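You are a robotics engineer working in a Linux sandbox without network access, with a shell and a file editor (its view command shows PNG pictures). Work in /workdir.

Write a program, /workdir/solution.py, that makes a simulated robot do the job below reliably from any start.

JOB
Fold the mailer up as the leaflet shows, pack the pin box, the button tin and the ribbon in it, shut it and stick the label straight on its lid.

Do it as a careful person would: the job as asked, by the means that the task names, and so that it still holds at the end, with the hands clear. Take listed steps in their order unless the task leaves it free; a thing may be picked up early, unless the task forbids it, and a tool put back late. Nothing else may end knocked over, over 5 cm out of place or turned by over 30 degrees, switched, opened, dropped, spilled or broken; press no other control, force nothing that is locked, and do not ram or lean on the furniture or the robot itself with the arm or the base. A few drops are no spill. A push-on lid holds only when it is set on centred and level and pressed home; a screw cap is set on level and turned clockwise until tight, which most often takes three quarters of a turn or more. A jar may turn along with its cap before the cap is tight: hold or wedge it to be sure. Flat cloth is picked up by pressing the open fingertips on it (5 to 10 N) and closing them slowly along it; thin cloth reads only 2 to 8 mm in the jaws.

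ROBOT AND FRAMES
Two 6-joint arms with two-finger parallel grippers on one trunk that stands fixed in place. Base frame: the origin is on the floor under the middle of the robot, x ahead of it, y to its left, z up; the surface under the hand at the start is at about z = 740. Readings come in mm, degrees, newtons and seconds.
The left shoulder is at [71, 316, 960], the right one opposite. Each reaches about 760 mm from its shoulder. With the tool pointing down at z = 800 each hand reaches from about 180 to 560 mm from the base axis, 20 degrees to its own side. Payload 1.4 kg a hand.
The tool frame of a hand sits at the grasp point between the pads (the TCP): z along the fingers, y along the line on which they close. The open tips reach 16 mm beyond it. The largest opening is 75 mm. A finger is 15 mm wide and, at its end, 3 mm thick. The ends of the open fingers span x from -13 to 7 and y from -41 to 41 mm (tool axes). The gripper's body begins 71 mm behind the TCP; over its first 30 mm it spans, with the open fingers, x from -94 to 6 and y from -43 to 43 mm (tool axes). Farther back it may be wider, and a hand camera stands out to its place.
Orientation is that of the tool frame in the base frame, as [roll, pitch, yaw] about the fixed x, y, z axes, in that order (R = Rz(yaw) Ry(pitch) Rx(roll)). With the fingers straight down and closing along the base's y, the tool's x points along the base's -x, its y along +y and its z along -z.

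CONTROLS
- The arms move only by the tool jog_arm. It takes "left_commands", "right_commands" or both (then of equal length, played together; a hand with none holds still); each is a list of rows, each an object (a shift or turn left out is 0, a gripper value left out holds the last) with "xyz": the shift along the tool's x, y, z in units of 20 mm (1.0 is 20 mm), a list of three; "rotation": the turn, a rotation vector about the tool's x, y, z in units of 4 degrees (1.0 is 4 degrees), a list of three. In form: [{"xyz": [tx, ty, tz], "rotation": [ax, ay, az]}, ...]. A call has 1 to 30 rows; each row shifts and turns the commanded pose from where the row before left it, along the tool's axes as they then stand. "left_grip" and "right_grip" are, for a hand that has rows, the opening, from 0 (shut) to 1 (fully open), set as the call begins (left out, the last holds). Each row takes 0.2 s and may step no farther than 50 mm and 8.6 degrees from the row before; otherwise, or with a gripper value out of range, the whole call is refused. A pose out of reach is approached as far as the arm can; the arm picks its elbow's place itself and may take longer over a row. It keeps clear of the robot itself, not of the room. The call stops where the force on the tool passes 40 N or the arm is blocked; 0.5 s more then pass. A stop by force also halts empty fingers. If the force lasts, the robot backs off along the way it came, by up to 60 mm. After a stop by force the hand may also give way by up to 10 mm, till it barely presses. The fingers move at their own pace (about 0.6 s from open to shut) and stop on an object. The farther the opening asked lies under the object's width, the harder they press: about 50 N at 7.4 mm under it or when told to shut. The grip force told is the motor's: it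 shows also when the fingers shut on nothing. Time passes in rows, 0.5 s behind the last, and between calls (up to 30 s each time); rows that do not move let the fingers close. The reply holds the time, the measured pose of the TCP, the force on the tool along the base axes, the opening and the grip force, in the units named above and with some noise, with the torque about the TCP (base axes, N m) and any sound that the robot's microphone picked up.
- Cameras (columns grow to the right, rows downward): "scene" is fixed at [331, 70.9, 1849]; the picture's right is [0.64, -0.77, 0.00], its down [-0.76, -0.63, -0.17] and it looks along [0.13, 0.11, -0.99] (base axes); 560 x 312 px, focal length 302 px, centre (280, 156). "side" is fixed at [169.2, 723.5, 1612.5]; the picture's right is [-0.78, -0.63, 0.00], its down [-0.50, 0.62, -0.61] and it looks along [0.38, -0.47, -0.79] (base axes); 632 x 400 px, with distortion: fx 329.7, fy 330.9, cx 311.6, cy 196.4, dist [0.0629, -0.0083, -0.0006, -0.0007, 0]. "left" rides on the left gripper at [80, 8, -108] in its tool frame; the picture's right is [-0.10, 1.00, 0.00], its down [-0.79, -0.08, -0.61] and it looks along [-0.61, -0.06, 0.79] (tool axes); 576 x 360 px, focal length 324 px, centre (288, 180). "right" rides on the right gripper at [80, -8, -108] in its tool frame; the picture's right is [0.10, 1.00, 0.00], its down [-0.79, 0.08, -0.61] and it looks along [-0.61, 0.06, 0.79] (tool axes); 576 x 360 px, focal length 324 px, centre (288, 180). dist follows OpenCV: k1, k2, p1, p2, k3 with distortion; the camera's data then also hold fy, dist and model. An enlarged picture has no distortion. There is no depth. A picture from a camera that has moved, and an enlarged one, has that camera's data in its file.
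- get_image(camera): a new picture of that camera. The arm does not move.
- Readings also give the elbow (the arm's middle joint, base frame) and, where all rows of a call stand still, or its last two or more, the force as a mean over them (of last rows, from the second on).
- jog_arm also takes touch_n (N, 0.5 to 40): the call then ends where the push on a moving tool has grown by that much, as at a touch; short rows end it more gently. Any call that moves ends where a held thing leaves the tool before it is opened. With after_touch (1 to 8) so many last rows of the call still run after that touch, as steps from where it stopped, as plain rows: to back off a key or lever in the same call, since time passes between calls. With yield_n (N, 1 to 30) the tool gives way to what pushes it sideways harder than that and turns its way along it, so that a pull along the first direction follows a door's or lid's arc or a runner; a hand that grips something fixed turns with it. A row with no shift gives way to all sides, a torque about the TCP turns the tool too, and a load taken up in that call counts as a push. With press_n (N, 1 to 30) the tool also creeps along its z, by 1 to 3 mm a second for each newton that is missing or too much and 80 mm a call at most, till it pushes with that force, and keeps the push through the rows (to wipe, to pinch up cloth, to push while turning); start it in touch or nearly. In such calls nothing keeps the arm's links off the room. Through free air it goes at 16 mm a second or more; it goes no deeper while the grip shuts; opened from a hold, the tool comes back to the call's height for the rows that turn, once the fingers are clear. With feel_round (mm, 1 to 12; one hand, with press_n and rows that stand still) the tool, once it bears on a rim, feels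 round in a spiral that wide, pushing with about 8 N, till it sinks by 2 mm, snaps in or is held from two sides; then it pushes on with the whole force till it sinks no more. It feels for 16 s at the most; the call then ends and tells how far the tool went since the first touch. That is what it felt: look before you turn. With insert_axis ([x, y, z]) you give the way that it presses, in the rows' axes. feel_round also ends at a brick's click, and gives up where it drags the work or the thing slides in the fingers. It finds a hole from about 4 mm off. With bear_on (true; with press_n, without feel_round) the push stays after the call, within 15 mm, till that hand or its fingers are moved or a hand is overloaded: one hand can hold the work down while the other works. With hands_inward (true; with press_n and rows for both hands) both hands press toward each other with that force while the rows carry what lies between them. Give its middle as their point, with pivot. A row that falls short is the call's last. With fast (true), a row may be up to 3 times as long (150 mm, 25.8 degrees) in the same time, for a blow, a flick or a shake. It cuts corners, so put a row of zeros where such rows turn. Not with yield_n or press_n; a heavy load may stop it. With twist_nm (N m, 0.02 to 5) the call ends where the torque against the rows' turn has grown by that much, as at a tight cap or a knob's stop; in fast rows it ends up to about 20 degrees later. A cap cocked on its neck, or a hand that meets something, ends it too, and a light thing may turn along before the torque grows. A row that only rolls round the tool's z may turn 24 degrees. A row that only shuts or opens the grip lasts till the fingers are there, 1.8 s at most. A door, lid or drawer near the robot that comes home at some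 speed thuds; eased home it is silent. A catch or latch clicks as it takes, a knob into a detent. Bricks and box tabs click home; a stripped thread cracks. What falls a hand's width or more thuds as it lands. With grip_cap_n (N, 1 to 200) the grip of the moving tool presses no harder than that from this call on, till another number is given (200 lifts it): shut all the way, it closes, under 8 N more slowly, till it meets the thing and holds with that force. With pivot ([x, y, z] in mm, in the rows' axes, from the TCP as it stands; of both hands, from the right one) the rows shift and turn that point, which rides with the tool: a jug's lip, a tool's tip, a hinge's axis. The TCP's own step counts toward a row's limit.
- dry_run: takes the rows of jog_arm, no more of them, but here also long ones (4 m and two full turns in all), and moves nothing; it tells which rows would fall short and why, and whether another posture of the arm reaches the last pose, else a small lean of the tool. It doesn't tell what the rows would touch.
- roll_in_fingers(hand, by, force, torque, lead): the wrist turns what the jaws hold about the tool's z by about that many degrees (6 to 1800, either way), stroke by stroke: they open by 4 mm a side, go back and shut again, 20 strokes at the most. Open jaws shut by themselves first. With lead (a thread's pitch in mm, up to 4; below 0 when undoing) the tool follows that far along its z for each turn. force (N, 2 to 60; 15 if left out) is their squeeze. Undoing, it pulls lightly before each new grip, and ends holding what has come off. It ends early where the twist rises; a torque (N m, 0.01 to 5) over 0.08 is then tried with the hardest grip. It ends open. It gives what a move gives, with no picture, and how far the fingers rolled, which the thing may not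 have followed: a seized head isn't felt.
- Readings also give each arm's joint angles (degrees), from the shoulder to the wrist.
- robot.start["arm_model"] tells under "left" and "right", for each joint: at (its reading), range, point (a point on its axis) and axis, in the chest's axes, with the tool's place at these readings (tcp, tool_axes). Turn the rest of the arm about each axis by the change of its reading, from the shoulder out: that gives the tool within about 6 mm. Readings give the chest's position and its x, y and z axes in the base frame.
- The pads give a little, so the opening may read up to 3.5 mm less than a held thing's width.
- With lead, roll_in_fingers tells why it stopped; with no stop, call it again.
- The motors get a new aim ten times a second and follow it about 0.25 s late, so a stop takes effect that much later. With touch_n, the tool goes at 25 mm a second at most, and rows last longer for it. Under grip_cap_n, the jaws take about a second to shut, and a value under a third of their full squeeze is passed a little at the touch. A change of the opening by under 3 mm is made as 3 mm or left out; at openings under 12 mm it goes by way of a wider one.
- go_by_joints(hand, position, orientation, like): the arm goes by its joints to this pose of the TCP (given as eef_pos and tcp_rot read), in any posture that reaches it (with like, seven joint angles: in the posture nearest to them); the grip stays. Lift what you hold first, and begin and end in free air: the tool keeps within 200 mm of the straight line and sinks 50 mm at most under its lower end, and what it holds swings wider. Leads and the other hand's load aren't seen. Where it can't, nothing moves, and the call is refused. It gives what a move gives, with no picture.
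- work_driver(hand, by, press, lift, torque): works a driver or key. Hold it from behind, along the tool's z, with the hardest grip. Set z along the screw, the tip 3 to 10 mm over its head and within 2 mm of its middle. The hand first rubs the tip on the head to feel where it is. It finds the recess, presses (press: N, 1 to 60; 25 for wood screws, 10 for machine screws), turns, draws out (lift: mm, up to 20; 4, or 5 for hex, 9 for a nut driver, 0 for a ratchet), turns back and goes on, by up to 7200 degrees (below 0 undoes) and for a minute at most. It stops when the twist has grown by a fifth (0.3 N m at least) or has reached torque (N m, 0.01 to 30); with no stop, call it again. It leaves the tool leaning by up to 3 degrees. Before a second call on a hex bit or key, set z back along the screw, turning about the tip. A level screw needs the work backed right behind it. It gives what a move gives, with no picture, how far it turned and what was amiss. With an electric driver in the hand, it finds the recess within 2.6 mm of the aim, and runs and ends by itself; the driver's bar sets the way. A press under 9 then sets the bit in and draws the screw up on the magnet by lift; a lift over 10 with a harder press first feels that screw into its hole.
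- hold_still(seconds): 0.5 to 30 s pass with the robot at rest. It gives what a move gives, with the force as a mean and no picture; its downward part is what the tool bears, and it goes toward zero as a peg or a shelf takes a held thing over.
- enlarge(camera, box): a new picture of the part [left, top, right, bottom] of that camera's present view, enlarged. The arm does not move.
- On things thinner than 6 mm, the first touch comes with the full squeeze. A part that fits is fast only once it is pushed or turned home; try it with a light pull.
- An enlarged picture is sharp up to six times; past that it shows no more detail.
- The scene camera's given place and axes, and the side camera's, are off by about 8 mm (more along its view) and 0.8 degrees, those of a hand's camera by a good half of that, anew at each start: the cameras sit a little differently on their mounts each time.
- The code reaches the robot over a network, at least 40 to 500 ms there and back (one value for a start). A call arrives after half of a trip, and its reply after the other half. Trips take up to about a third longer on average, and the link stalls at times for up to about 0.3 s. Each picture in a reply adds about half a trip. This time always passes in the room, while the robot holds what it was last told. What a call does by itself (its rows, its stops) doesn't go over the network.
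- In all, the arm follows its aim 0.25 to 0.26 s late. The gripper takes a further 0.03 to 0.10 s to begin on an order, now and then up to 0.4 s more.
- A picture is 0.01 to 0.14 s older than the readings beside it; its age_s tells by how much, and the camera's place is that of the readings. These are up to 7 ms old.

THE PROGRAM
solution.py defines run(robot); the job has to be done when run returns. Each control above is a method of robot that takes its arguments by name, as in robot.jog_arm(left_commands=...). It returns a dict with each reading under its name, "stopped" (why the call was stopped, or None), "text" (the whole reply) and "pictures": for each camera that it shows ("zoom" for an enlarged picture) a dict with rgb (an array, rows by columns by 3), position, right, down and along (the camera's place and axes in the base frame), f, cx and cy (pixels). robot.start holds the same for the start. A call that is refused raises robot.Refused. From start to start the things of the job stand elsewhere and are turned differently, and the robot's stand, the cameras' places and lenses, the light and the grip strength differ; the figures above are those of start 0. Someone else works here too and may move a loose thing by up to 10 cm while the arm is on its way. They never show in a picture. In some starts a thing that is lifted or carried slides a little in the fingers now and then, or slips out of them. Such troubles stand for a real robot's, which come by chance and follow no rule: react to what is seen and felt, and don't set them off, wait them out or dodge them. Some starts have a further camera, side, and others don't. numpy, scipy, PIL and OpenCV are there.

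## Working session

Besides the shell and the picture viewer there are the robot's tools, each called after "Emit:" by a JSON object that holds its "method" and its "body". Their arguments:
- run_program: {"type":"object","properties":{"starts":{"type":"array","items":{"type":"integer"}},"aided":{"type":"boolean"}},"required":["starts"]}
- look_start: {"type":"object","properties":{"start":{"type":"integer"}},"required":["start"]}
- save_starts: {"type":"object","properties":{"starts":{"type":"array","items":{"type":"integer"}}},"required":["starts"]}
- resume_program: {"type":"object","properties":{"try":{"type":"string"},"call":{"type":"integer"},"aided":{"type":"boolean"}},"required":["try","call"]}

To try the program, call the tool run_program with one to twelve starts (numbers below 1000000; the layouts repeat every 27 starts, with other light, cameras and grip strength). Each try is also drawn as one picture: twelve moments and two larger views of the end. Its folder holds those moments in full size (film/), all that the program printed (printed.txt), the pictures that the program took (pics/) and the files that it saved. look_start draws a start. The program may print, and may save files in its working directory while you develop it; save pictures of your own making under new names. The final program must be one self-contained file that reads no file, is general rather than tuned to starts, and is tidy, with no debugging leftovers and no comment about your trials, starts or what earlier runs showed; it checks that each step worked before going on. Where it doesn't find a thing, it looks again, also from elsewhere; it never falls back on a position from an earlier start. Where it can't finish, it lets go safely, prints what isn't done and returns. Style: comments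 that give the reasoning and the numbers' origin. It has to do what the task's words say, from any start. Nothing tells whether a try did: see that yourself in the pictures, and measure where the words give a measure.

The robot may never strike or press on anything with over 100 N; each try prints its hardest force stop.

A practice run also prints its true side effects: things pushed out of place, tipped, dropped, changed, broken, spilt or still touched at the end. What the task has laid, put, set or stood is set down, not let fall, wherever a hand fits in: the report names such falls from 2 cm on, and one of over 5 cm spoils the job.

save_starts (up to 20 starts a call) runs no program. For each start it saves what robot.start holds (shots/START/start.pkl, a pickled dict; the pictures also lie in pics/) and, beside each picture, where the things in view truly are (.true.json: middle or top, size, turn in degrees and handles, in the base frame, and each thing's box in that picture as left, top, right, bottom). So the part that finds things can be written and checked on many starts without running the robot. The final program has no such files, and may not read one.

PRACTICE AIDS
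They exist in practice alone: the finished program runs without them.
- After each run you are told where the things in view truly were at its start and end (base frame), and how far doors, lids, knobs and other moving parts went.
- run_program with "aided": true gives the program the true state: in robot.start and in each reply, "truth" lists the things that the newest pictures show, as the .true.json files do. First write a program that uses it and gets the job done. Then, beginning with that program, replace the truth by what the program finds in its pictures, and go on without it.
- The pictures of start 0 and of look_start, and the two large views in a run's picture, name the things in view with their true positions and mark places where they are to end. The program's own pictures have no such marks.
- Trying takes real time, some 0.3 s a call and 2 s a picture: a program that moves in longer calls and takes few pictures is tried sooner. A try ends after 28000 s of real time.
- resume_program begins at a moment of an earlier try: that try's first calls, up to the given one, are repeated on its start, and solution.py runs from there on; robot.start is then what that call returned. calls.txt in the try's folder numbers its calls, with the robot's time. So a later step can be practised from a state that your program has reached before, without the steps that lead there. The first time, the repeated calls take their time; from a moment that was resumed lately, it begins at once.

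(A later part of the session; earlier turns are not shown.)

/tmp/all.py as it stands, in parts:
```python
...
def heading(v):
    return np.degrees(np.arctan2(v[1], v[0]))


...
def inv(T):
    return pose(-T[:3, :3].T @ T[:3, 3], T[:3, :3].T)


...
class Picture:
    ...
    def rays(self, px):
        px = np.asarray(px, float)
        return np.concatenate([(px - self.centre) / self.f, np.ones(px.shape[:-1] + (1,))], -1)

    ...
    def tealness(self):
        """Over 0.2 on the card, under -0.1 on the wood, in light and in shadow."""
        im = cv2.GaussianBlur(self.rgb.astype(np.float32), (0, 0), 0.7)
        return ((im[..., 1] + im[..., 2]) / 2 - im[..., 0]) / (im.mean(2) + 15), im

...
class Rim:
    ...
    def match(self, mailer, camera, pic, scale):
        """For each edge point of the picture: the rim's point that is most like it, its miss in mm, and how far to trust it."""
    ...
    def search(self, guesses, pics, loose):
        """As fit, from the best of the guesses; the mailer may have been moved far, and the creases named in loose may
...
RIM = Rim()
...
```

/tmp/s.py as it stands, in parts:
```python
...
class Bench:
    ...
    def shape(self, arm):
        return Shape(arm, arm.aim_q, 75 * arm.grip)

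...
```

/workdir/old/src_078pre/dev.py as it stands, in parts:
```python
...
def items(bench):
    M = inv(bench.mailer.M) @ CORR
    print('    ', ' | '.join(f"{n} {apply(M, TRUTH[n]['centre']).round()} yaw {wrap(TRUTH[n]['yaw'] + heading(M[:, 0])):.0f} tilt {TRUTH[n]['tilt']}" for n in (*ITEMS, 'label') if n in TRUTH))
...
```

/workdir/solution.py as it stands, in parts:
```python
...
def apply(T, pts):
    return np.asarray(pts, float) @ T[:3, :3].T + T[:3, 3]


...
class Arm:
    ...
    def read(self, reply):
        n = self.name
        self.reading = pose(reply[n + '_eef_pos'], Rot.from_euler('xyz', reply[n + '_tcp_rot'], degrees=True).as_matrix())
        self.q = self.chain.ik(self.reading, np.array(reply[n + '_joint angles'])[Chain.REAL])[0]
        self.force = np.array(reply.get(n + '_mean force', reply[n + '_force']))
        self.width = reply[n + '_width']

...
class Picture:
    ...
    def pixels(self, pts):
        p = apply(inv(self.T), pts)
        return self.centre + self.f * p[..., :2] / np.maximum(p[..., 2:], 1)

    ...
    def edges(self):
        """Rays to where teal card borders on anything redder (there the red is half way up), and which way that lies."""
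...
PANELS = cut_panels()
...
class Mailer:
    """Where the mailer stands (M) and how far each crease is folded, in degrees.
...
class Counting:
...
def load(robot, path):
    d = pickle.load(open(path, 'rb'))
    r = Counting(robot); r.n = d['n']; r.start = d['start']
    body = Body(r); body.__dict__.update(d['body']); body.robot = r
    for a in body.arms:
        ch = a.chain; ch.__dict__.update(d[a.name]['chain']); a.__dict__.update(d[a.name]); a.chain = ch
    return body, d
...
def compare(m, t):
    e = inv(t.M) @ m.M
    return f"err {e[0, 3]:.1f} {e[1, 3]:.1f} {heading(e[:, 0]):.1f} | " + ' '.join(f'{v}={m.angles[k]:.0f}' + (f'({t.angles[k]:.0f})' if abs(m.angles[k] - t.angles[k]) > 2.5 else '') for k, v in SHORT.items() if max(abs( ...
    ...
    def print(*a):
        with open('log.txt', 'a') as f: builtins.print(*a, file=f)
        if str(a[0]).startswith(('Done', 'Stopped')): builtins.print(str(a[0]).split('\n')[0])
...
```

```bash
cd /workdir && cat > t30.py <<'E'
exec(open('solution.py').read())
import sys
def loadv(run, n):
    d = pickle.load(open(f'runs/{run}/v{n:04d}.pkl','rb'))
    pics = []
    for p in d['pics']:
        q = Picture.__new__(Picture); q.__dict__.update(p); pics.append(q)
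    return d, pics
def drawv(d, pics, extra=None):
    ims = []
    for p in pics:
        im = p.rgb.copy()
        for key, col in (('true', (0,255,0)), ('found', (255,0,0))):
            m = Mailer(*d[key])
            for name, F in m.frames.items():
                cv2.polylines(im, [np.int32(p.pixels(apply(F, PANELS[name].shape)))], True, col, 1)
        r, _ = p.edges
        for x, y in np.int32(r[:, :2]*p.f + p.centre): cv2.circle(im, (int(x),int(y)), 1, (255,255,0), -1)
        ims.append(np.vstack([cv2.resize(p.rgb, (576,360)), cv2.resize(im, (576,360))]))
    cv2.imwrite('m1.png', np.hstack(ims)[..., ::-1])
if __name__ == '__main__':
    d, pics = loadv(sys.argv[1], int(sys.argv[2]))
    t = Mailer(*d['true'])
    print('guess', compare(Mailer(*d['guess']), t)); print('found', compare(Mailer(*d['found']), t)); print(d['loose'], [len(p.edges[0]) for p in pics])
    drawv(d, pics)
E
python3 t30.py 091_start316 870; grep -n "<8[5-9][0-9]>\|<9[0-3][0-9]>\|^==" runs/091_start316/log.txt | cut -c1-220 | sed -n 14,40p
```

```text
guess err -0.2 -0.0 0.2 | F=90 B=89 rfe=90 lfe=90 rbe=90 lbe=90 RO=89 LO=91 RT=80(94) LT=80 RI=100(85) LI=100
found err -0.3 3.0 -0.3 | tip=-4(0) F=91 B=93(89) LID=4(-0) rfe=90 lfe=90 rbe=90 lbe=90 RO=89 LO=91 RT=80(94) LT=80 RI=100(85) LI=100
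() [576, 537]
133:== fold in the left back ear #0 call 526 real 1435 cpu 142
140:== raise the left side #0 call 556 real 1524 cpu 144
147:== raise the right side #0 call 589 real 1622 cpu 147
154:== roll the right inner wall over #0 call 621 real 1719 cpu 149
174:== roll the left inner wall over #0 call 693 real 1926 cpu 157
189:== pack the pin box #0 call 754 real 2116 cpu 161
203:== pack the button tin #0 call 800 real 2191 cpu 166
214:== pack the ribbon #0 call 848 real 2274 cpu 172
218:  <870> -0.37 at [440.  -9.] -88 err -0.3 3.0 -0.3 
220:  <890> 0.19 at [441.  -8.] -88 err -0.2 8.8 0.2 | F=90 B=89 rfe=90 lfe=90 rbe=90 lbe=90 RO=89 LO=91 RT=80(94) LT=80 RI=100(85) LI=100
221:  <893> 0.22 at [441.  -8.] -88 err -0.4 8.4 0.5 | F=86 B=92 rfe=90 lfe=123 rbe=120(89) lbe=120 RO=89 LO=92 RT=78(94) LT=73 RI=38(85) LI=90 rw=9(0)
225:== pack the ribbon #1 call 905 real 2381 cpu 186
228:  <910> 0.25 at [441.  -8.] -88 err -0.3 8.7 -0.1 
230:  <934> 0.24 at [441.  -9.] -88 err -0.0 8.9 0.2 | F=86(89) B=91 rfe=90 lfe=123(89) rbe=120(89) lbe=120(89) RO=89 LO=93(90) RT=78(94) LT=74(78) RI=38(85) LI=91(101) rw=9(0)
236:== pack the pin box #0 call 950 real 2492 cpu 194
246:== fold the right lid wing #0 call 989 real 2585 cpu 201
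253:== fold the left lid wing #0 call 1027 real 2685 cpu 205
260:== fold the tuck flap #0 call 1063 real 2787 cpu 209
268:== fold the tuck flap #1 call 1098 real 2857 cpu 214
276:== shut the lid #0 call 1133 real 2954 cpu 219
292:== lay the label on the lid #0 call 1208 real 3105 cpu 222
304:== stick the label down straight #0 call 1260 real 3232 cpu 225
```

View /workdir/m1.png

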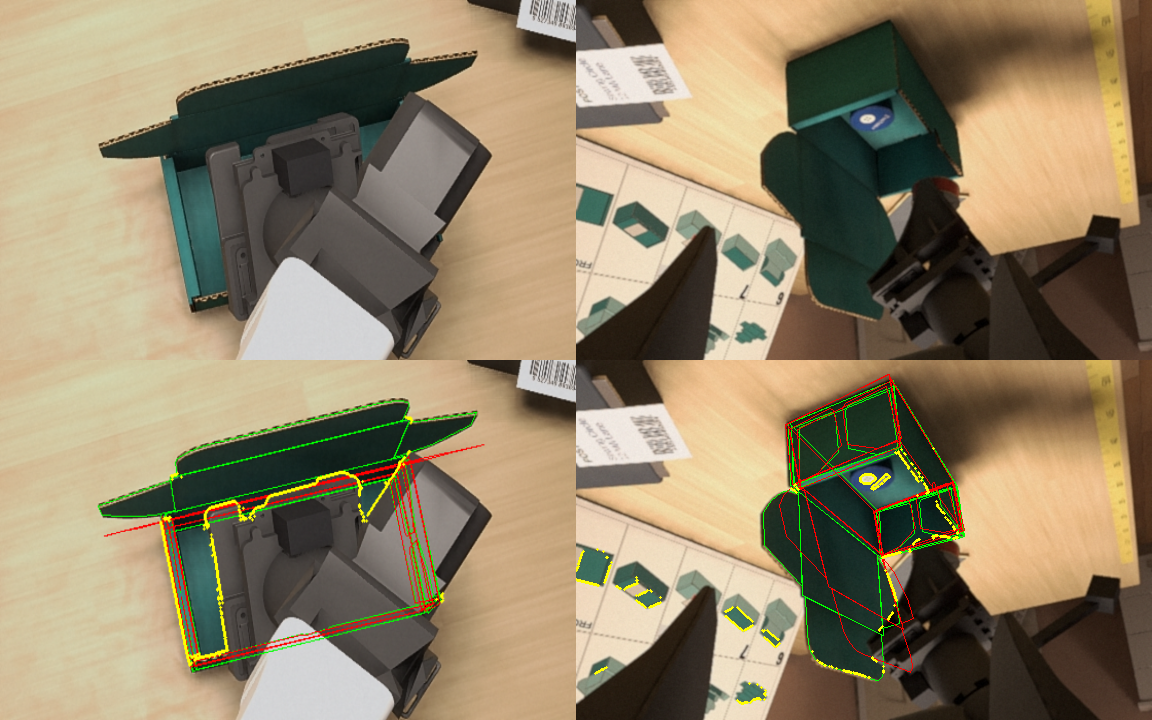

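```bash
cd /workdir && cat > t31.py <<'E'
exec(open('t30.py').read().split("if __name__")[0])
d, pics = loadv('091_start316', 870)
for p,(y,x0) in zip(pics, ((0.25,0.27),(0.45,0.28))):
    t, im = p.tealness(); h,w = t.shape
    y=int(y*h); x0=int(x0*w)
    print(p.rgb.shape)
    for x in range(x0+14, x0+36): print(x, p.rgb[y,x], round(float(t[y,x]),2))
E
python3 t31.py; ls runs/09[01]_start*/v*.pkl | wc -l; ls runs/088_start*/v*.pkl | wc -l
```

```text
(312, 560, 3)
165 [211 201 161] -0.15
166 [212 202 162] -0.15
167 [213 201 162] -0.15
168 [211 200 161] -0.15
169 [212 199 160] -0.16
170 [213 199 161] -0.16
171 [212 195 157] -0.17
172 [214 196 159] -0.18
173 [214 195 157] -0.18
174 [211 192 154] -0.19
175 [209 191 151] -0.19
176 [208 190 150] -0.19
177 [210 190 152] -0.19
178 [215 196 158] -0.2
179 [220 199 161] -0.22
180 [197 173 135] -0.25
181 [205 178 139] -0.26
182 [210 180 142] -0.27
183 [205 176 139] -0.29
184 [140 111  77] -0.35
185 [134 106  73] -0.37
186 [107  81  51] -0.4
(360, 576, 3)
175 [241 219 166] -0.22
176 [243 220 165] -0.23
177 [243 217 164] -0.24
178 [241 213 160] -0.24
179 [240 211 158] -0.25
180 [237 209 156] -0.25
181 [239 212 161] -0.23
182 [236 215 167] -0.21
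183 [213 196 154] -0.2
184 [145 130  97] -0.23
185 [75 59 35] -0.34
186 [59 44 24] -0.39
187 [54 45 29] -0.29
188 [44 43 31] -0.14
189 [39 45 34] -0.0
190 [38 46 37] 0.06
191 [36 47 36] 0.11
192 [35 48 38] 0.14
193 [32 47 36] 0.17
194 [29 44 34] 0.18
195 [29 44 34] 0.19
196 [28 43 34] 0.2
1618
624
```

```bash
cd /workdir && cat > t32.py <<'E'
import re,glob,numpy as np
for f in sorted(glob.glob('runs/08[8]_start*/log.txt')+glob.glob('runs/09[01]_start*/log.txt')):
    s3,s2,e3,e2=[],[],[],[]
    for l in open(f):
        m=re.match(r'\s+<(\d+)> (\S+) at .* err (\S+) (\S+) (\S+) (\|)?',l)
        if m:
            e=np.hypot(float(m[3]),float(m[4]))+2*abs(float(m[5]))
            (s3 if m[6] else s2).append(float(m[2])); (e3 if m[6] else e2).append(e)
    if s3 and s2: print(f[5:17], len(s3), 'share3', np.percentile(s3,[0,10,50]).round(2), 'err', np.percentile(e3,[50,90,100]).round(1), '| share2', np.percentile(s2,[0,10,50]).round(2), np.percentile(e2,[50,90,100]).round(1))
E
python3 t32.py
```

```text
088_start297 31 share3 [0.37 0.39 0.53] err [0.4 0.8 1.3] | share2 [0.11 0.35 0.53] [0.5 0.9 1.4]
088_start298 32 share3 [0.47 0.5  0.57] err [0.7 1.1 1.5] | share2 [0.3  0.41 0.55] [0.6 1.2 1.4]
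088_start299 33 share3 [0.45 0.46 0.58] err [0.7 1.  1.3] | share2 [0.31 0.38 0.58] [0.4 1.1 1.8]
088_start301 52 share3 [0.24 0.3  0.53] err [0.4 1.2 2.7] | share2 [0.2  0.26 0.52] [0.4 1.3 1.6]
088_start303 45 share3 [0.41 0.41 0.47] err [0.6 1.5 1.9] | share2 [0.29 0.42 0.48] [0.7 1.5 9.1]
088_start304 12 share3 [-0.08  0.05  0.41] err [0.6 5.  9.7] | share2 [0.29 0.3  0.32] [0.6 0.9 1. ]
088_start306 46 share3 [0.26 0.34 0.45] err [0.4 0.8 4.7] | share2 [0.25 0.35 0.46] [0.4 1.  3.1]
088_start307 13 share3 [0.36 0.36 0.4 ] err [0.2 0.5 0.9] | share2 [0.26 0.36 0.46] [0.3 0.8 1.5]
088_start310 33 share3 [0.39 0.42 0.59] err [0.4 1.  1.1] | share2 [0.22 0.38 0.54] [0.5 1.1 1.4]
088_start312 36 share3 [0.36 0.4  0.49] err [0.7 1.6 1.7] | share2 [0.19 0.32 0.47] [0.8 1.6 2. ]
090_start298 53 share3 [0.26 0.42 0.49] err [1.  1.8 2.5] | share2 [0.23 0.41 0.5 ] [1.  1.8 2.6]
090_start299 34 share3 [0.39 0.41 0.56] err [0.9 1.  1.5] | share2 [0.3  0.38 0.56] [0.7 1.1 1.4]
090_start302 20 share3 [0.44 0.49 0.58] err [0.3 0.5 0.6] | share2 [0.42 0.49 0.6 ] [0.3 0.6 0.7]
090_start304 27 share3 [0.42 0.43 0.5 ] err [0.3 0.5 1. ] | share2 [0.28 0.31 0.46] [0.5 0.8 1. ]
090_start306 38 share3 [0.3  0.32 0.44] err [0.7 2.5 3.5] | share2 [0.1  0.26 0.42] [0.8 2.2 3.5]
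090_start307 41 share3 [0.36 0.42 0.5 ] err [0.6 1.2 1.5] | share2 [0.21 0.38 0.48] [0.6 1.2 1.6]
090_start315 41 share3 [0.37 0.42 0.55] err [0.4 1.1 1.6] | share2 [0.33 0.37 0.55] [0.4 1.2 1.4]
090_start316 40 share3 [0.28 0.3  0.57] err [ 0.6  6.9 11.2] | share2 [0.22 0.24 0.55] [ 0.6 10.  11.1]
090_start317 45 share3 [0.26 0.28 0.44] err [0.6 2.1 5.5] | share2 [0.21 0.28 0.43] [0.5 5.4 7.4]
090_start321 25 share3 [0.26 0.26 0.36] err [0.4 0.8 1. ] | share2 [0.19 0.23 0.32] [0.4 0.7 1. ]
090_start322 53 share3 [0.35 0.4  0.47] err [1.4 1.8 2.5] | share2 [0.26 0.35 0.48] [1.3 1.8 2.5]
090_start323 40 share3 [0.44 0.47 0.55] err [0.5 1.2 2.2] | share2 [0.36 0.46 0.58] [0.4 0.8 1. ]
091_start298 38 share3 [0.34 0.4  0.52] err [0.7 1.6 1.9] | share2 [0.23 0.39 0.52] [0.9 1.9 2.9]
091_start299 36 share3 [0.29 0.36 0.58] err [0.6 1.3 2.3] | share2 [0.26 0.32 0.57] [0.5 1.4 2.3]
091_start300 37 share3 [0.3  0.33 0.55] err [1.  1.4 2.1] | share2 [0.12 0.32 0.55] [0.7 1.5 3.2]
091_start302 36 share3 [0.24 0.35 0.53] err [0.5 0.9 8.2] | share2 [0.23 0.35 0.52] [0.4 0.8 7.6]
091_start304 33 share3 [0.41 0.45 0.54] err [0.6 1.  1.4] | share2 [0.28 0.35 0.52] [0.7 1.2 3.6]
091_start308 32 share3 [0.43 0.52 0.56] err [0.6 1.3 1.4] | share2 [0.32 0.34 0.57] [0.7 0.8 1.1]
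091_start309 26 share3 [0.55 0.61 0.67] err [0.5 1.4 2. ] | share2 [0.29 0.54 0.63] [0.6 0.9 1.1]
091_start316 39 share3 [0.19 0.25 0.59] err [0.6 9.2 9.8] | share2 [-0.37  0.26  0.54] [0.7 4.  9.7]
091_start321 46 share3 [0.2  0.26 0.4 ] err [0.5 0.8 0.9] | share2 [0.22 0.26 0.41] [0.4 0.8 1. ]
091_start322 35 share3 [0.29 0.35 0.49] err [0.8 2.2 4.7] | share2 [0.27 0.36 0.45] [0.9 2.5 2.9]
091_start323 34 share3 [0.41 0.47 0.6 ] err [0.5 1.  1.2] | share2 [0.35 0.39 0.59] [0.5 1.  1.2]
```

```bash
cd /workdir && cat > t33.py <<'E'
exec(open('t30.py').read().split("if __name__")[0])
import glob
for r in sorted(glob.glob('runs/091_start*')+glob.glob('runs/090_start3[01][567]')+glob.glob('runs/088_start3[01][0123]')):
    fs = sorted(glob.glob(r+'/v*.pkl'))
    if len(fs)<30: continue
    for f in fs[int(len(fs)*0.72):]:
        d,pics = loadv(r[5:], int(f[-8:-4]))
        if len(pics)==3: break
    out=r[5:]
    for p in pics:
        t,im = p.tealness(); m=Mailer(*d['true']); cov=np.zeros(t.shape,np.uint8)
        for name,F in m.frames.items(): cv2.fillPoly(cov,[np.int32(p.pixels(apply(F,PANELS[name].shape)))],1)
        ins=cv2.erode(cov,np.ones((15,15),np.uint8))>0
        wood=(cov==0)&(t<-0.1)&(im.mean(2)>90)
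        out+=f' | wood {np.median(im[wood],0).round()} {np.median(t[wood]):.2f} card t {np.percentile(t[ins],[15,50,85]).round(2).tolist()} v {np.percentile(im.mean(2)[ins],15):.0f}'
    print(out.replace('. ',' '))
E
python3 t33.py | sed 's/000000[0-9]*//g; s/999999[0-9]*/9/g'
```

```text
088_start301 | wood [223 189 137.] -0.30 card t [0.41, 0.45, 0.48] v 65 | wood [199 172 122.] -0.29 card t [0.39, 0.46, 0.51] v 44 | wood [199 173 122.] -0.25 card t [0.38, 0.49, 0.53] v 46
088_start303 | wood [212 186 144.] -0.23 card t [0.46, 0.51, 0.55] v 38 | wood [190 166 127.] -0.25 card t [0.42, 0.48, 0.55] v 30 | wood [145 126 108.] -0.27 card t [0.45, 0.5, 0.56] v 39
088_start310 | wood [220 189 144.] -0.27 card t [0.29, 0.4, 0.48] v 31 | wood [220 187 136.] -0.30 card t [0.31, 0.4, 0.49] v 32 | wood [213 173 119.] -0.36 card t [0.27, 0.34, 0.46] v 29
088_start312 | wood [242 206 155.] -0.28 card t [0.32, 0.44, 0.5] v 34 | wood [198 175 124.] -0.26 card t [0.36, 0.44, 0.55] v 30 | wood [215 184 132.] -0.29 card t [0.32, 0.38, 0.52] v 30
090_start306 | wood [254 234 182.] -0.19 card t [-0.01, 0.26, 0.39] v 73 | wood [238 207 158.] -0.23 card t [0.33, 0.4, 0.46] v 51 | wood [229 193 138.] -0.26 card t [0.33, 0.38, 0.48] v 59
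090_start307 | wood [208 178 129.] -0.29 card t [0.32, 0.39, 0.46] v 34 | wood [223 184 129.] -0.35 card t [0.29, 0.38, 0.45] v 35 | wood [189 175 128.] -0.21 card t [0.42, 0.47, 0.55] v 32
090_start315 | wood [211 178 130.] -0.30 card t [0.4, 0.44, 0.49] v 68 | wood [226 193 136.] -0.30 card t [0.34, 0.39, 0.56] v 33 | wood [204 170 118.] -0.33 card t [0.31, 0.37, 0.59] v 23
090_start316 | wood [210 190 154.] -0.19 card t [-0.0, 0.31, 0.4] v 38 | wood [239 199 149.] -0.27 card t [0.24, 0.35, 0.41] v 43 | wood [210 172 127.] -0.32 card t [0.23, 0.3, 0.4] v 29
090_start317 | wood [212 176 132.] -0.32 card t [0.28, 0.39, 0.46] v 44 | wood [195 165 119.] -0.32 card t [0.31, 0.4, 0.46] v 39 | wood [204 174 127.] -0.30 card t [0.35, 0.41, 0.49] v 42
091_start298 | wood [236 212 164.] -0.22 card t [0.04, 0.39, 0.45] v 46 | wood [245 206 148.] -0.31 card t [0.29, 0.38, 0.43] v 49 | wood [232 192 135.] -0.33 card t [0.28, 0.34, 0.44] v 42
091_start299 | wood [246 211 167.] -0.25 card t [0.14, 0.42, 0.51] v 59 | wood [254 227 162.] -0.21 card t [0.33, 0.4, 0.46] v 50 | wood [227 196 142.] -0.28 card t [0.33, 0.38, 0.51] v 37
091_start300 | wood [206 175 125.] -0.32 card t [0.31, 0.37, 0.48] v 45 | wood [205 172 117.] -0.35 card t [0.31, 0.37, 0.47] v 38 | wood [211 180 123.] -0.31 card t [0.32, 0.38, 0.52] v 32
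091_start302 | wood [248 214 171.] -0.24 card t [0.25, 0.42, 0.51] v 36 | wood [217 185 138.] -0.29 card t [0.33, 0.39, 0.51] v 29 | wood [237 202 148.] -0.28 card t [0.33, 0.38, 0.56] v 35
091_start304 | wood [193 172 136.] -0.21 card t [0.47, 0.52, 0.57] v 48 | wood [203 177 130.] -0.26 card t [0.38, 0.46, 0.56] v 36 | wood [189 168 129.] -0.22 card t [0.4, 0.46, 0.58] v 30
091_start308 | wood [252 230 188.] -0.17 card t [0.45, 0.51, 0.57] v 59 | wood [221 194 141.] -0.25 card t [0.38, 0.45, 0.55] v 47 | wood [178 159 120.] -0.23 card t [0.39, 0.47, 0.55] v 32
091_start309 | wood [243 208 155.] -0.27 card t [0.41, 0.47, 0.51] v 49 | wood [212 180 128.] -0.29 card t [0.41, 0.47, 0.52] v 46 | wood [159 140 115.] -0.30 card t [0.41, 0.46, 0.53] v 49
091_start316 | wood [211 190 154.] -0.19 card t [0.01, 0.32, 0.4] v 35 | wood [238 197 148.] -0.29 card t [0.26, 0.35, 0.42] v 39 | wood [221 181 134.] -0.33 card t [0.21, 0.29, 0.39] v 30
091_start321 | wood [193 172 134.] -0.22 card t [0.43, 0.49, 0.54] v 36 | wood [215 185 139.] -0.30 card t [0.36, 0.42, 0.51] v 38 | wood [190 162 121.] -0.28 card t [0.31, 0.42, 0.64] v 25
091_start322 | wood [254 222 169.] -0.24 card t [0.28, 0.44, 0.51] v 46 | wood [243 210 153.] -0.28 card t [0.32, 0.42, 0.5] v 40 | wood [221 185 127.] -0.33 card t [0.31, 0.38, 0.49] v 36
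091_start323 | wood [186 163 126.] -0.24 card t [0.43, 0.47, 0.52] v 33 | wood [187 157 109.] -0.32 card t [0.37, 0.45, 0.51] v 30 | wood [207 169 115.] -0.35 card t [0.29, 0.38, 0.45] v 38
```

```bash
cd /workdir && cat > t34.py <<'E'
exec(open('t30.py').read().split("if __name__")[0])
import glob, re, random
from multiprocessing import Pool
def cases():
    out=[]
    for f in sorted(glob.glob('runs/088_start*/log.txt')+glob.glob('runs/09[01]_start*/log.txt')):
        for l in open(f):
            m=re.match(r'\s+<(\d+)> (\S+) at .* err (\S+) (\S+) (\S+) (\|)?',l)
            if m: out.append((f[5:17], int(m[1]), float(m[2]), np.hypot(float(m[3]),float(m[4]))+2*abs(float(m[5])), bool(m[6])))
    random.seed(1)
    hard=[c for c in out if c[2]<0.29 or c[3]>2.5]; random.shuffle(hard)
    return hard[:90], random.sample(out,110)
def new_edges(self):
    t, im = self.tealness()
    k, red = np.ones((5, 5), np.uint8), im[..., 0]
    hi, lo = cv2.dilate(red, k), cv2.erode(red, k)
    slope = np.dstack([ndimage.gaussian_filter(red, 1.3, order=order) for order in ((0, 1), (1, 0))])
    s, px, normals = red - (hi + lo) / 2, [], []
    for dy, dx in ((0, 1), (1, 0)):
        cut = np.s_[:s.shape[0] - dy, :s.shape[1] - dx]
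        a, b = s[cut], s[dy:, dx:]
        y, x = np.nonzero((a * b < 0) & ((hi - lo > 18) & (np.abs(slope[..., dy]) > np.abs(slope[..., dx])))[cut] & (np.abs(a - b) > 0.12 * (hi - lo)[cut]))
        w = a[y, x] / (a[y, x] - b[y, x])
        px.append(np.c_[x + dx * w + 0.5, y + dy * w + 0.5])
        normals.append(slope[y, x] / np.linalg.norm(slope[y, x], axis=1, keepdims=True))
    px, normals = np.vstack(px), np.vstack(normals)
    at = lambda image, *steps: np.array([ndimage.map_coordinates(image, (px + d * normals - 0.5).T[::-1], order=1, mode='nearest') for d in steps])
    teal = at(t, *PAR['steps']).max(0)
    r = at(red, 2, *PAR['steps'])
    ok = (teal > PAR['teal']) & (at(t, 1, 2.5).min(0) < 0.4 * teal)
    ok &= (at(t, -2.5)[0] > 0.25) | (r[1:].max(0) - r[1:].min(0) < PAR['flat'] * (r[0] - r[1:].min(0)))
    some = np.random.default_rng(0).permutation(np.flatnonzero(ok))[:900]
    return self.rays(px[some]), normals[some]
PAR = None
def one(c):
    d, pics = loadv(c[0], c[1])
    if PAR:
        for p in pics: p.edges = new_edges(p)
    g = Mailer(*d['guess']); t = Mailer(*d['true'])
    m, share = RIM.search([g] + [Mailer(g.M, a) for a in d['others']], pics, d['loose'])
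    e = inv(t.M) @ m.M
    ang = [abs(m.angles[k]-t.angles[k]) for k in d['loose'] if abs(t.angles[k]-d['found'][1][k])>1e-6] if len(d['loose'])<14 else []
    return share, np.hypot(*e[:2,3]) + 2*abs(heading(e[:,0])), max(ang, default=np.nan), sum(len(p.edges[0]) for p in pics)/len(pics)
def bench_it(par):
    global PAR; PAR = par
    with Pool(2) as P:
        res=[]
        for cs in cases():
            r = np.array(P.map(one, cs)); res.append(r)
            print(par, 'share', np.percentile(r[:,0],[0,10,50]).round(2).tolist(), 'err', np.percentile(r[:,1],[50,90,100]), 'ang', np.nanpercentile(r[:,2],[50,90,100]), 'n', r[:,3].mean().round(), flush=True)
    return res
if __name__ == '__main__':
    for par in [None, dict(steps=(-2.5,-4,-6), teal=0.17, flat=0.25)]: bench_it(par)
E
time OMP_NUM_THREADS=1 python3 t34.py
```

```text
None share [-0.37, 0.2, 0.27] err [ 2.6  9.1 11.1] ang [ 1.8 14.7 23.8] n 846.0
None share [0.11, 0.33, 0.53] err [0.6 1.4 7.7] ang [ 1.5  3.2 10.7] n 880.0
{'steps': (-2.5, -4, -6), 'teal': 0.17, 'flat': 0.25} share [-0.01, 0.26, 0.36] err [ 1.1  3.4 10. ] ang [1.2 5.4 9.8] n 888.0
{'steps': (-2.5, -4, -6), 'teal': 0.17, 'flat': 0.25} share [0.24, 0.4, 0.55] err [0.6 1.4 2.8] ang [ 1.5  3.2 31.3] n 896.0
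real	2m45.602s
user	5m3.372s
sys	0m1.500s
```

```bash
cd /workdir && cat > t35.py <<'E'
exec(open('t34.py').read().rsplit("if __name__",1)[0])
cs = cases()
for par in [dict(steps=(-2.5,-4,-6), teal=0.17, flat=0.25), dict(steps=(-2.5,-4,-6,-8), teal=0.13, flat=0.25), dict(steps=(-2.5,-4,-6), teal=0.13, flat=0.15)]:
    res = bench_it(par)
    for c_, r in zip(cs, res):
        for c, x in zip(c_, r):
            if x[0] < 0.2 or x[1] > 4.5 or x[2] > 8: print('   ', c[:2], c[4], x.round(2).tolist())
E
time OMP_NUM_THREADS=1 python3 t35.py
```

```text
{'steps': (-2.5, -4, -6), 'teal': 0.17, 'flat': 0.25} share [-0.01, 0.26, 0.36] err [ 1.1  3.4 10. ] ang [1.2 5.4 9.8] n 888.0
{'steps': (-2.5, -4, -6), 'teal': 0.17, 'flat': 0.25} share [0.24, 0.4, 0.55] err [0.6 1.4 2.8] ang [ 1.5  3.2 31.3] n 896.0
    ('088_start304', 260) True [0.04, 4.86, nan, 803.67]
    ('088_start304', 257) True [0.07, 3.35, nan, 805.33]
    ('088_start304', 263) True [0.06, 3.68, nan, 802.33]
    ('090_start317', 1311) True [0.35, 5.32, 1.97, 900.0]
    ('088_start304', 254) True [-0.01, 9.96, 6.97, 795.0]
    ('090_start317', 1241) True [0.31, 5.19, nan, 900.0]
    ('090_start298', 1248) True [0.38, 1.65, 9.85, 900.0]
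    ('091_start316', 890) True [0.3, 8.55, nan, 900.0]
    ('090_start317', 1282) False [0.32, 5.43, nan, 900.0]
    ('091_start302', 1084) True [0.52, 0.75, 29.86, 900.0]
    ('091_start316', 1207) True [0.53, 0.59, 31.34, 900.0]
{'steps': (-2.5, -4, -6, -8), 'teal': 0.13, 'flat': 0.25} share [-0.01, 0.22, 0.35] err [1.2 4.1 9.8] ang [1.1 4.1 5.9] n 888.0
{'steps': (-2.5, -4, -6, -8), 'teal': 0.13, 'flat': 0.25} share [0.23, 0.39, 0.54] err [0.6 1.4 7.5] ang [ 1.4  3.3 31.2] n 896.0
    ('090_start317', 1200) False [0.44, 6.94, nan, 900.0]
    ('090_start321', 365) False [0.17, 0.5, nan, 900.0]
    ('088_start304', 260) True [0.06, 3.63, nan, 802.33]
    ('088_start304', 257) True [0.07, 3.75, nan, 806.0]
    ('091_start316', 1031) False [0.35, 5.25, nan, 900.0]
    ('088_start304', 263) True [0.05, 4.14, nan, 803.0]
    ('088_start303', 1016) False [0.34, 8.18, nan, 900.0]
    ('088_start303', 980) False [0.54, 8.9, nan, 900.0]
    ('088_start304', 254) True [-0.01, 9.84, 5.91, 797.0]
    ('090_start317', 1241) True [0.31, 5.26, nan, 900.0]
    ('090_start321', 276) False [0.18, 0.14, nan, 900.0]
    ('090_start317', 1282) False [0.31, 5.33, nan, 900.0]
    ('091_start302', 948) False [0.28, 7.51, nan, 900.0]
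    ('091_start302', 948) False [0.28, 7.51, nan, 900.0]
    ('091_start302', 1084) True [0.52, 0.78, 29.93, 900.0]
    ('091_start316', 1207) True [0.52, 0.54, 31.17, 900.0]
{'steps': (-2.5, -4, -6), 'teal': 0.13, 'flat': 0.15} share [-0.02, 0.23, 0.35] err [ 1.1  3.8 10. ] ang [ 1.2  5.6 10.9] n 886.0
{'steps': (-2.5, -4, -6), 'teal': 0.13, 'flat': 0.15} share [0.24, 0.39, 0.55] err [0.6 1.3 2.5] ang [ 1.4  3.2 31.3] n 894.0
    ('090_start317', 1200) False [0.45, 6.95, nan, 900.0]
    ('090_start321', 365) False [0.19, 0.51, nan, 900.0]
    ('088_start304', 260) True [0.04, 3.99, nan, 788.67]
    ('088_start304', 257) True [0.06, 3.12, nan, 787.33]
    ('088_start304', 263) True [0.07, 4.42, nan, 788.0]
    ('088_start303', 1016) False [0.33, 7.62, nan, 900.0]
    ('088_start303', 980) False [0.55, 8.87, nan, 900.0]
    ('088_start304', 254) True [-0.02, 9.99, 7.36, 783.33]
    ('090_start317', 1241) True [0.31, 5.33, nan, 900.0]
    ('090_start298', 1248) True [0.33, 1.6, 10.92, 900.0]
    ('090_start321', 276) False [0.17, 0.1, nan, 900.0]
    ('090_start317', 1282) False [0.33, 5.4, nan, 900.0]
    ('091_start302', 1084) True [0.53, 0.78, 29.92, 900.0]
    ('091_start316', 1207) True [0.54, 0.59, 31.3, 900.0]
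real	3m42.593s
user	6m42.461s
sys	0m2.065s
```

```bash
cd /workdir && cat > t36.py <<'E'
exec(open('t34.py').read().rsplit("if __name__",1)[0])
PAR = dict(steps=(-2.5,-4,-6), teal=0.17, flat=0.25)
rows=[]
for a in sys.argv[1:]:
    run, n = a.split('/')
    d, pics = loadv(run, int(n))
    for p in pics: p.edges = new_edges(p)
    g = Mailer(*d['guess']); t = Mailer(*d['true'])
    m, share = RIM.search([g] + [Mailer(g.M, a) for a in d['others']], pics, d['loose'])
    print(a, d['loose'], [p.doubts for p in pics]); print('guess', compare(g,t)); print('old', compare(Mailer(*d['found']),t)); print('new', share, compare(m,t))
    d['found'] = (m.M, m.angles); drawv(d, pics); rows.append(cv2.imread('m1.png')[360:])
cv2.imwrite('m1.png', np.vstack(rows))
E
python3 t36.py 091_start316/890 091_start316/1207 090_start317/1241
```

```text
091_start316/890 () [array([0., 0., 0., 0., 0., 0.]), array([2. , 2. , 2. , 0.5, 0.5, 0.5]), array([2. , 2. , 2. , 0.5, 0.5, 0.5])]
guess err 0.7 4.3 -0.2 | F=90 B=89 rfe=90 lfe=90 rbe=90 lbe=90 RO=89 LO=91 RT=80(94) LT=80 RI=100(85) LI=100
old err -0.2 8.8 0.2 | F=90 B=89 rfe=90 lfe=90 rbe=90 lbe=90 RO=89 LO=91 RT=80(94) LT=80 RI=100(85) LI=100
new 0.3018030727445414 err -0.2 8.4 -0.1 | F=89 B=89 rfe=90 lfe=90 rbe=90 lbe=90 RO=89 LO=92 RT=80(94) LT=80 RI=100(85) LI=100
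091_start316/1207 ['lid'] [array([0., 0., 0., 0., 0., 0.]), array([2. , 2. , 2. , 0.5, 0.5, 0.5]), array([2. , 2. , 2. , 0.5, 0.5, 0.5])]
guess err -0.1 -0.4 0.5 | F=89 B=91 LID=90 T=90 rfe=90 lfe=123(89) rbe=120(89) lbe=120 RO=90 LO=94 RT=78(94) LT=75(78) RI=38(86) LI=91 rw=95 lw=95
old err -0.3 2.0 0.2 | F=96(89) B=94(91) LID=102(92) T=92(88) rfe=90 lfe=123(89) rbe=120(89) lbe=120 RO=89 LO=94 RT=78(94) LT=75(78) RI=38(86) LI=91 rw=95 lw=95
new 0.530030757614268 err -0.1 -0.2 0.2 | F=89 B=92 LID=123(92) T=90 rfe=90 lfe=123(89) rbe=120(89) lbe=120 RO=90 LO=93 RT=78(94) LT=75(78) RI=37(86) LI=91 rw=95 lw=95
090_start317/1241 () [array([0., 0., 0., 0., 0., 0.]), array([2. , 2. , 2. , 0.5, 0.5, 0.5]), array([2. , 2. , 2. , 0.5, 0.5, 0.5])]
guess err 0.4 -0.5 -0.7 | F=91 B=89 rfe=90 lfe=90 rbe=90 lbe=90 RO=90 LO=90 RT=81 LT=80(84) RI=100 LI=100(95) rw=95
old err -0.4 5.0 -0.2 | F=91 B=89 rfe=90 lfe=90 rbe=90 lbe=90 RO=90 LO=90 RT=80 LT=80(84) RI=100 LI=100(95) rw=95
new 0.3125199040827885 err -0.5 4.7 -0.2 | F=90 B=90 rfe=90 lfe=90 rbe=90 lbe=90 RO=90 LO=90 RT=81 LT=80(84) RI=100 LI=100(95) rw=95
```

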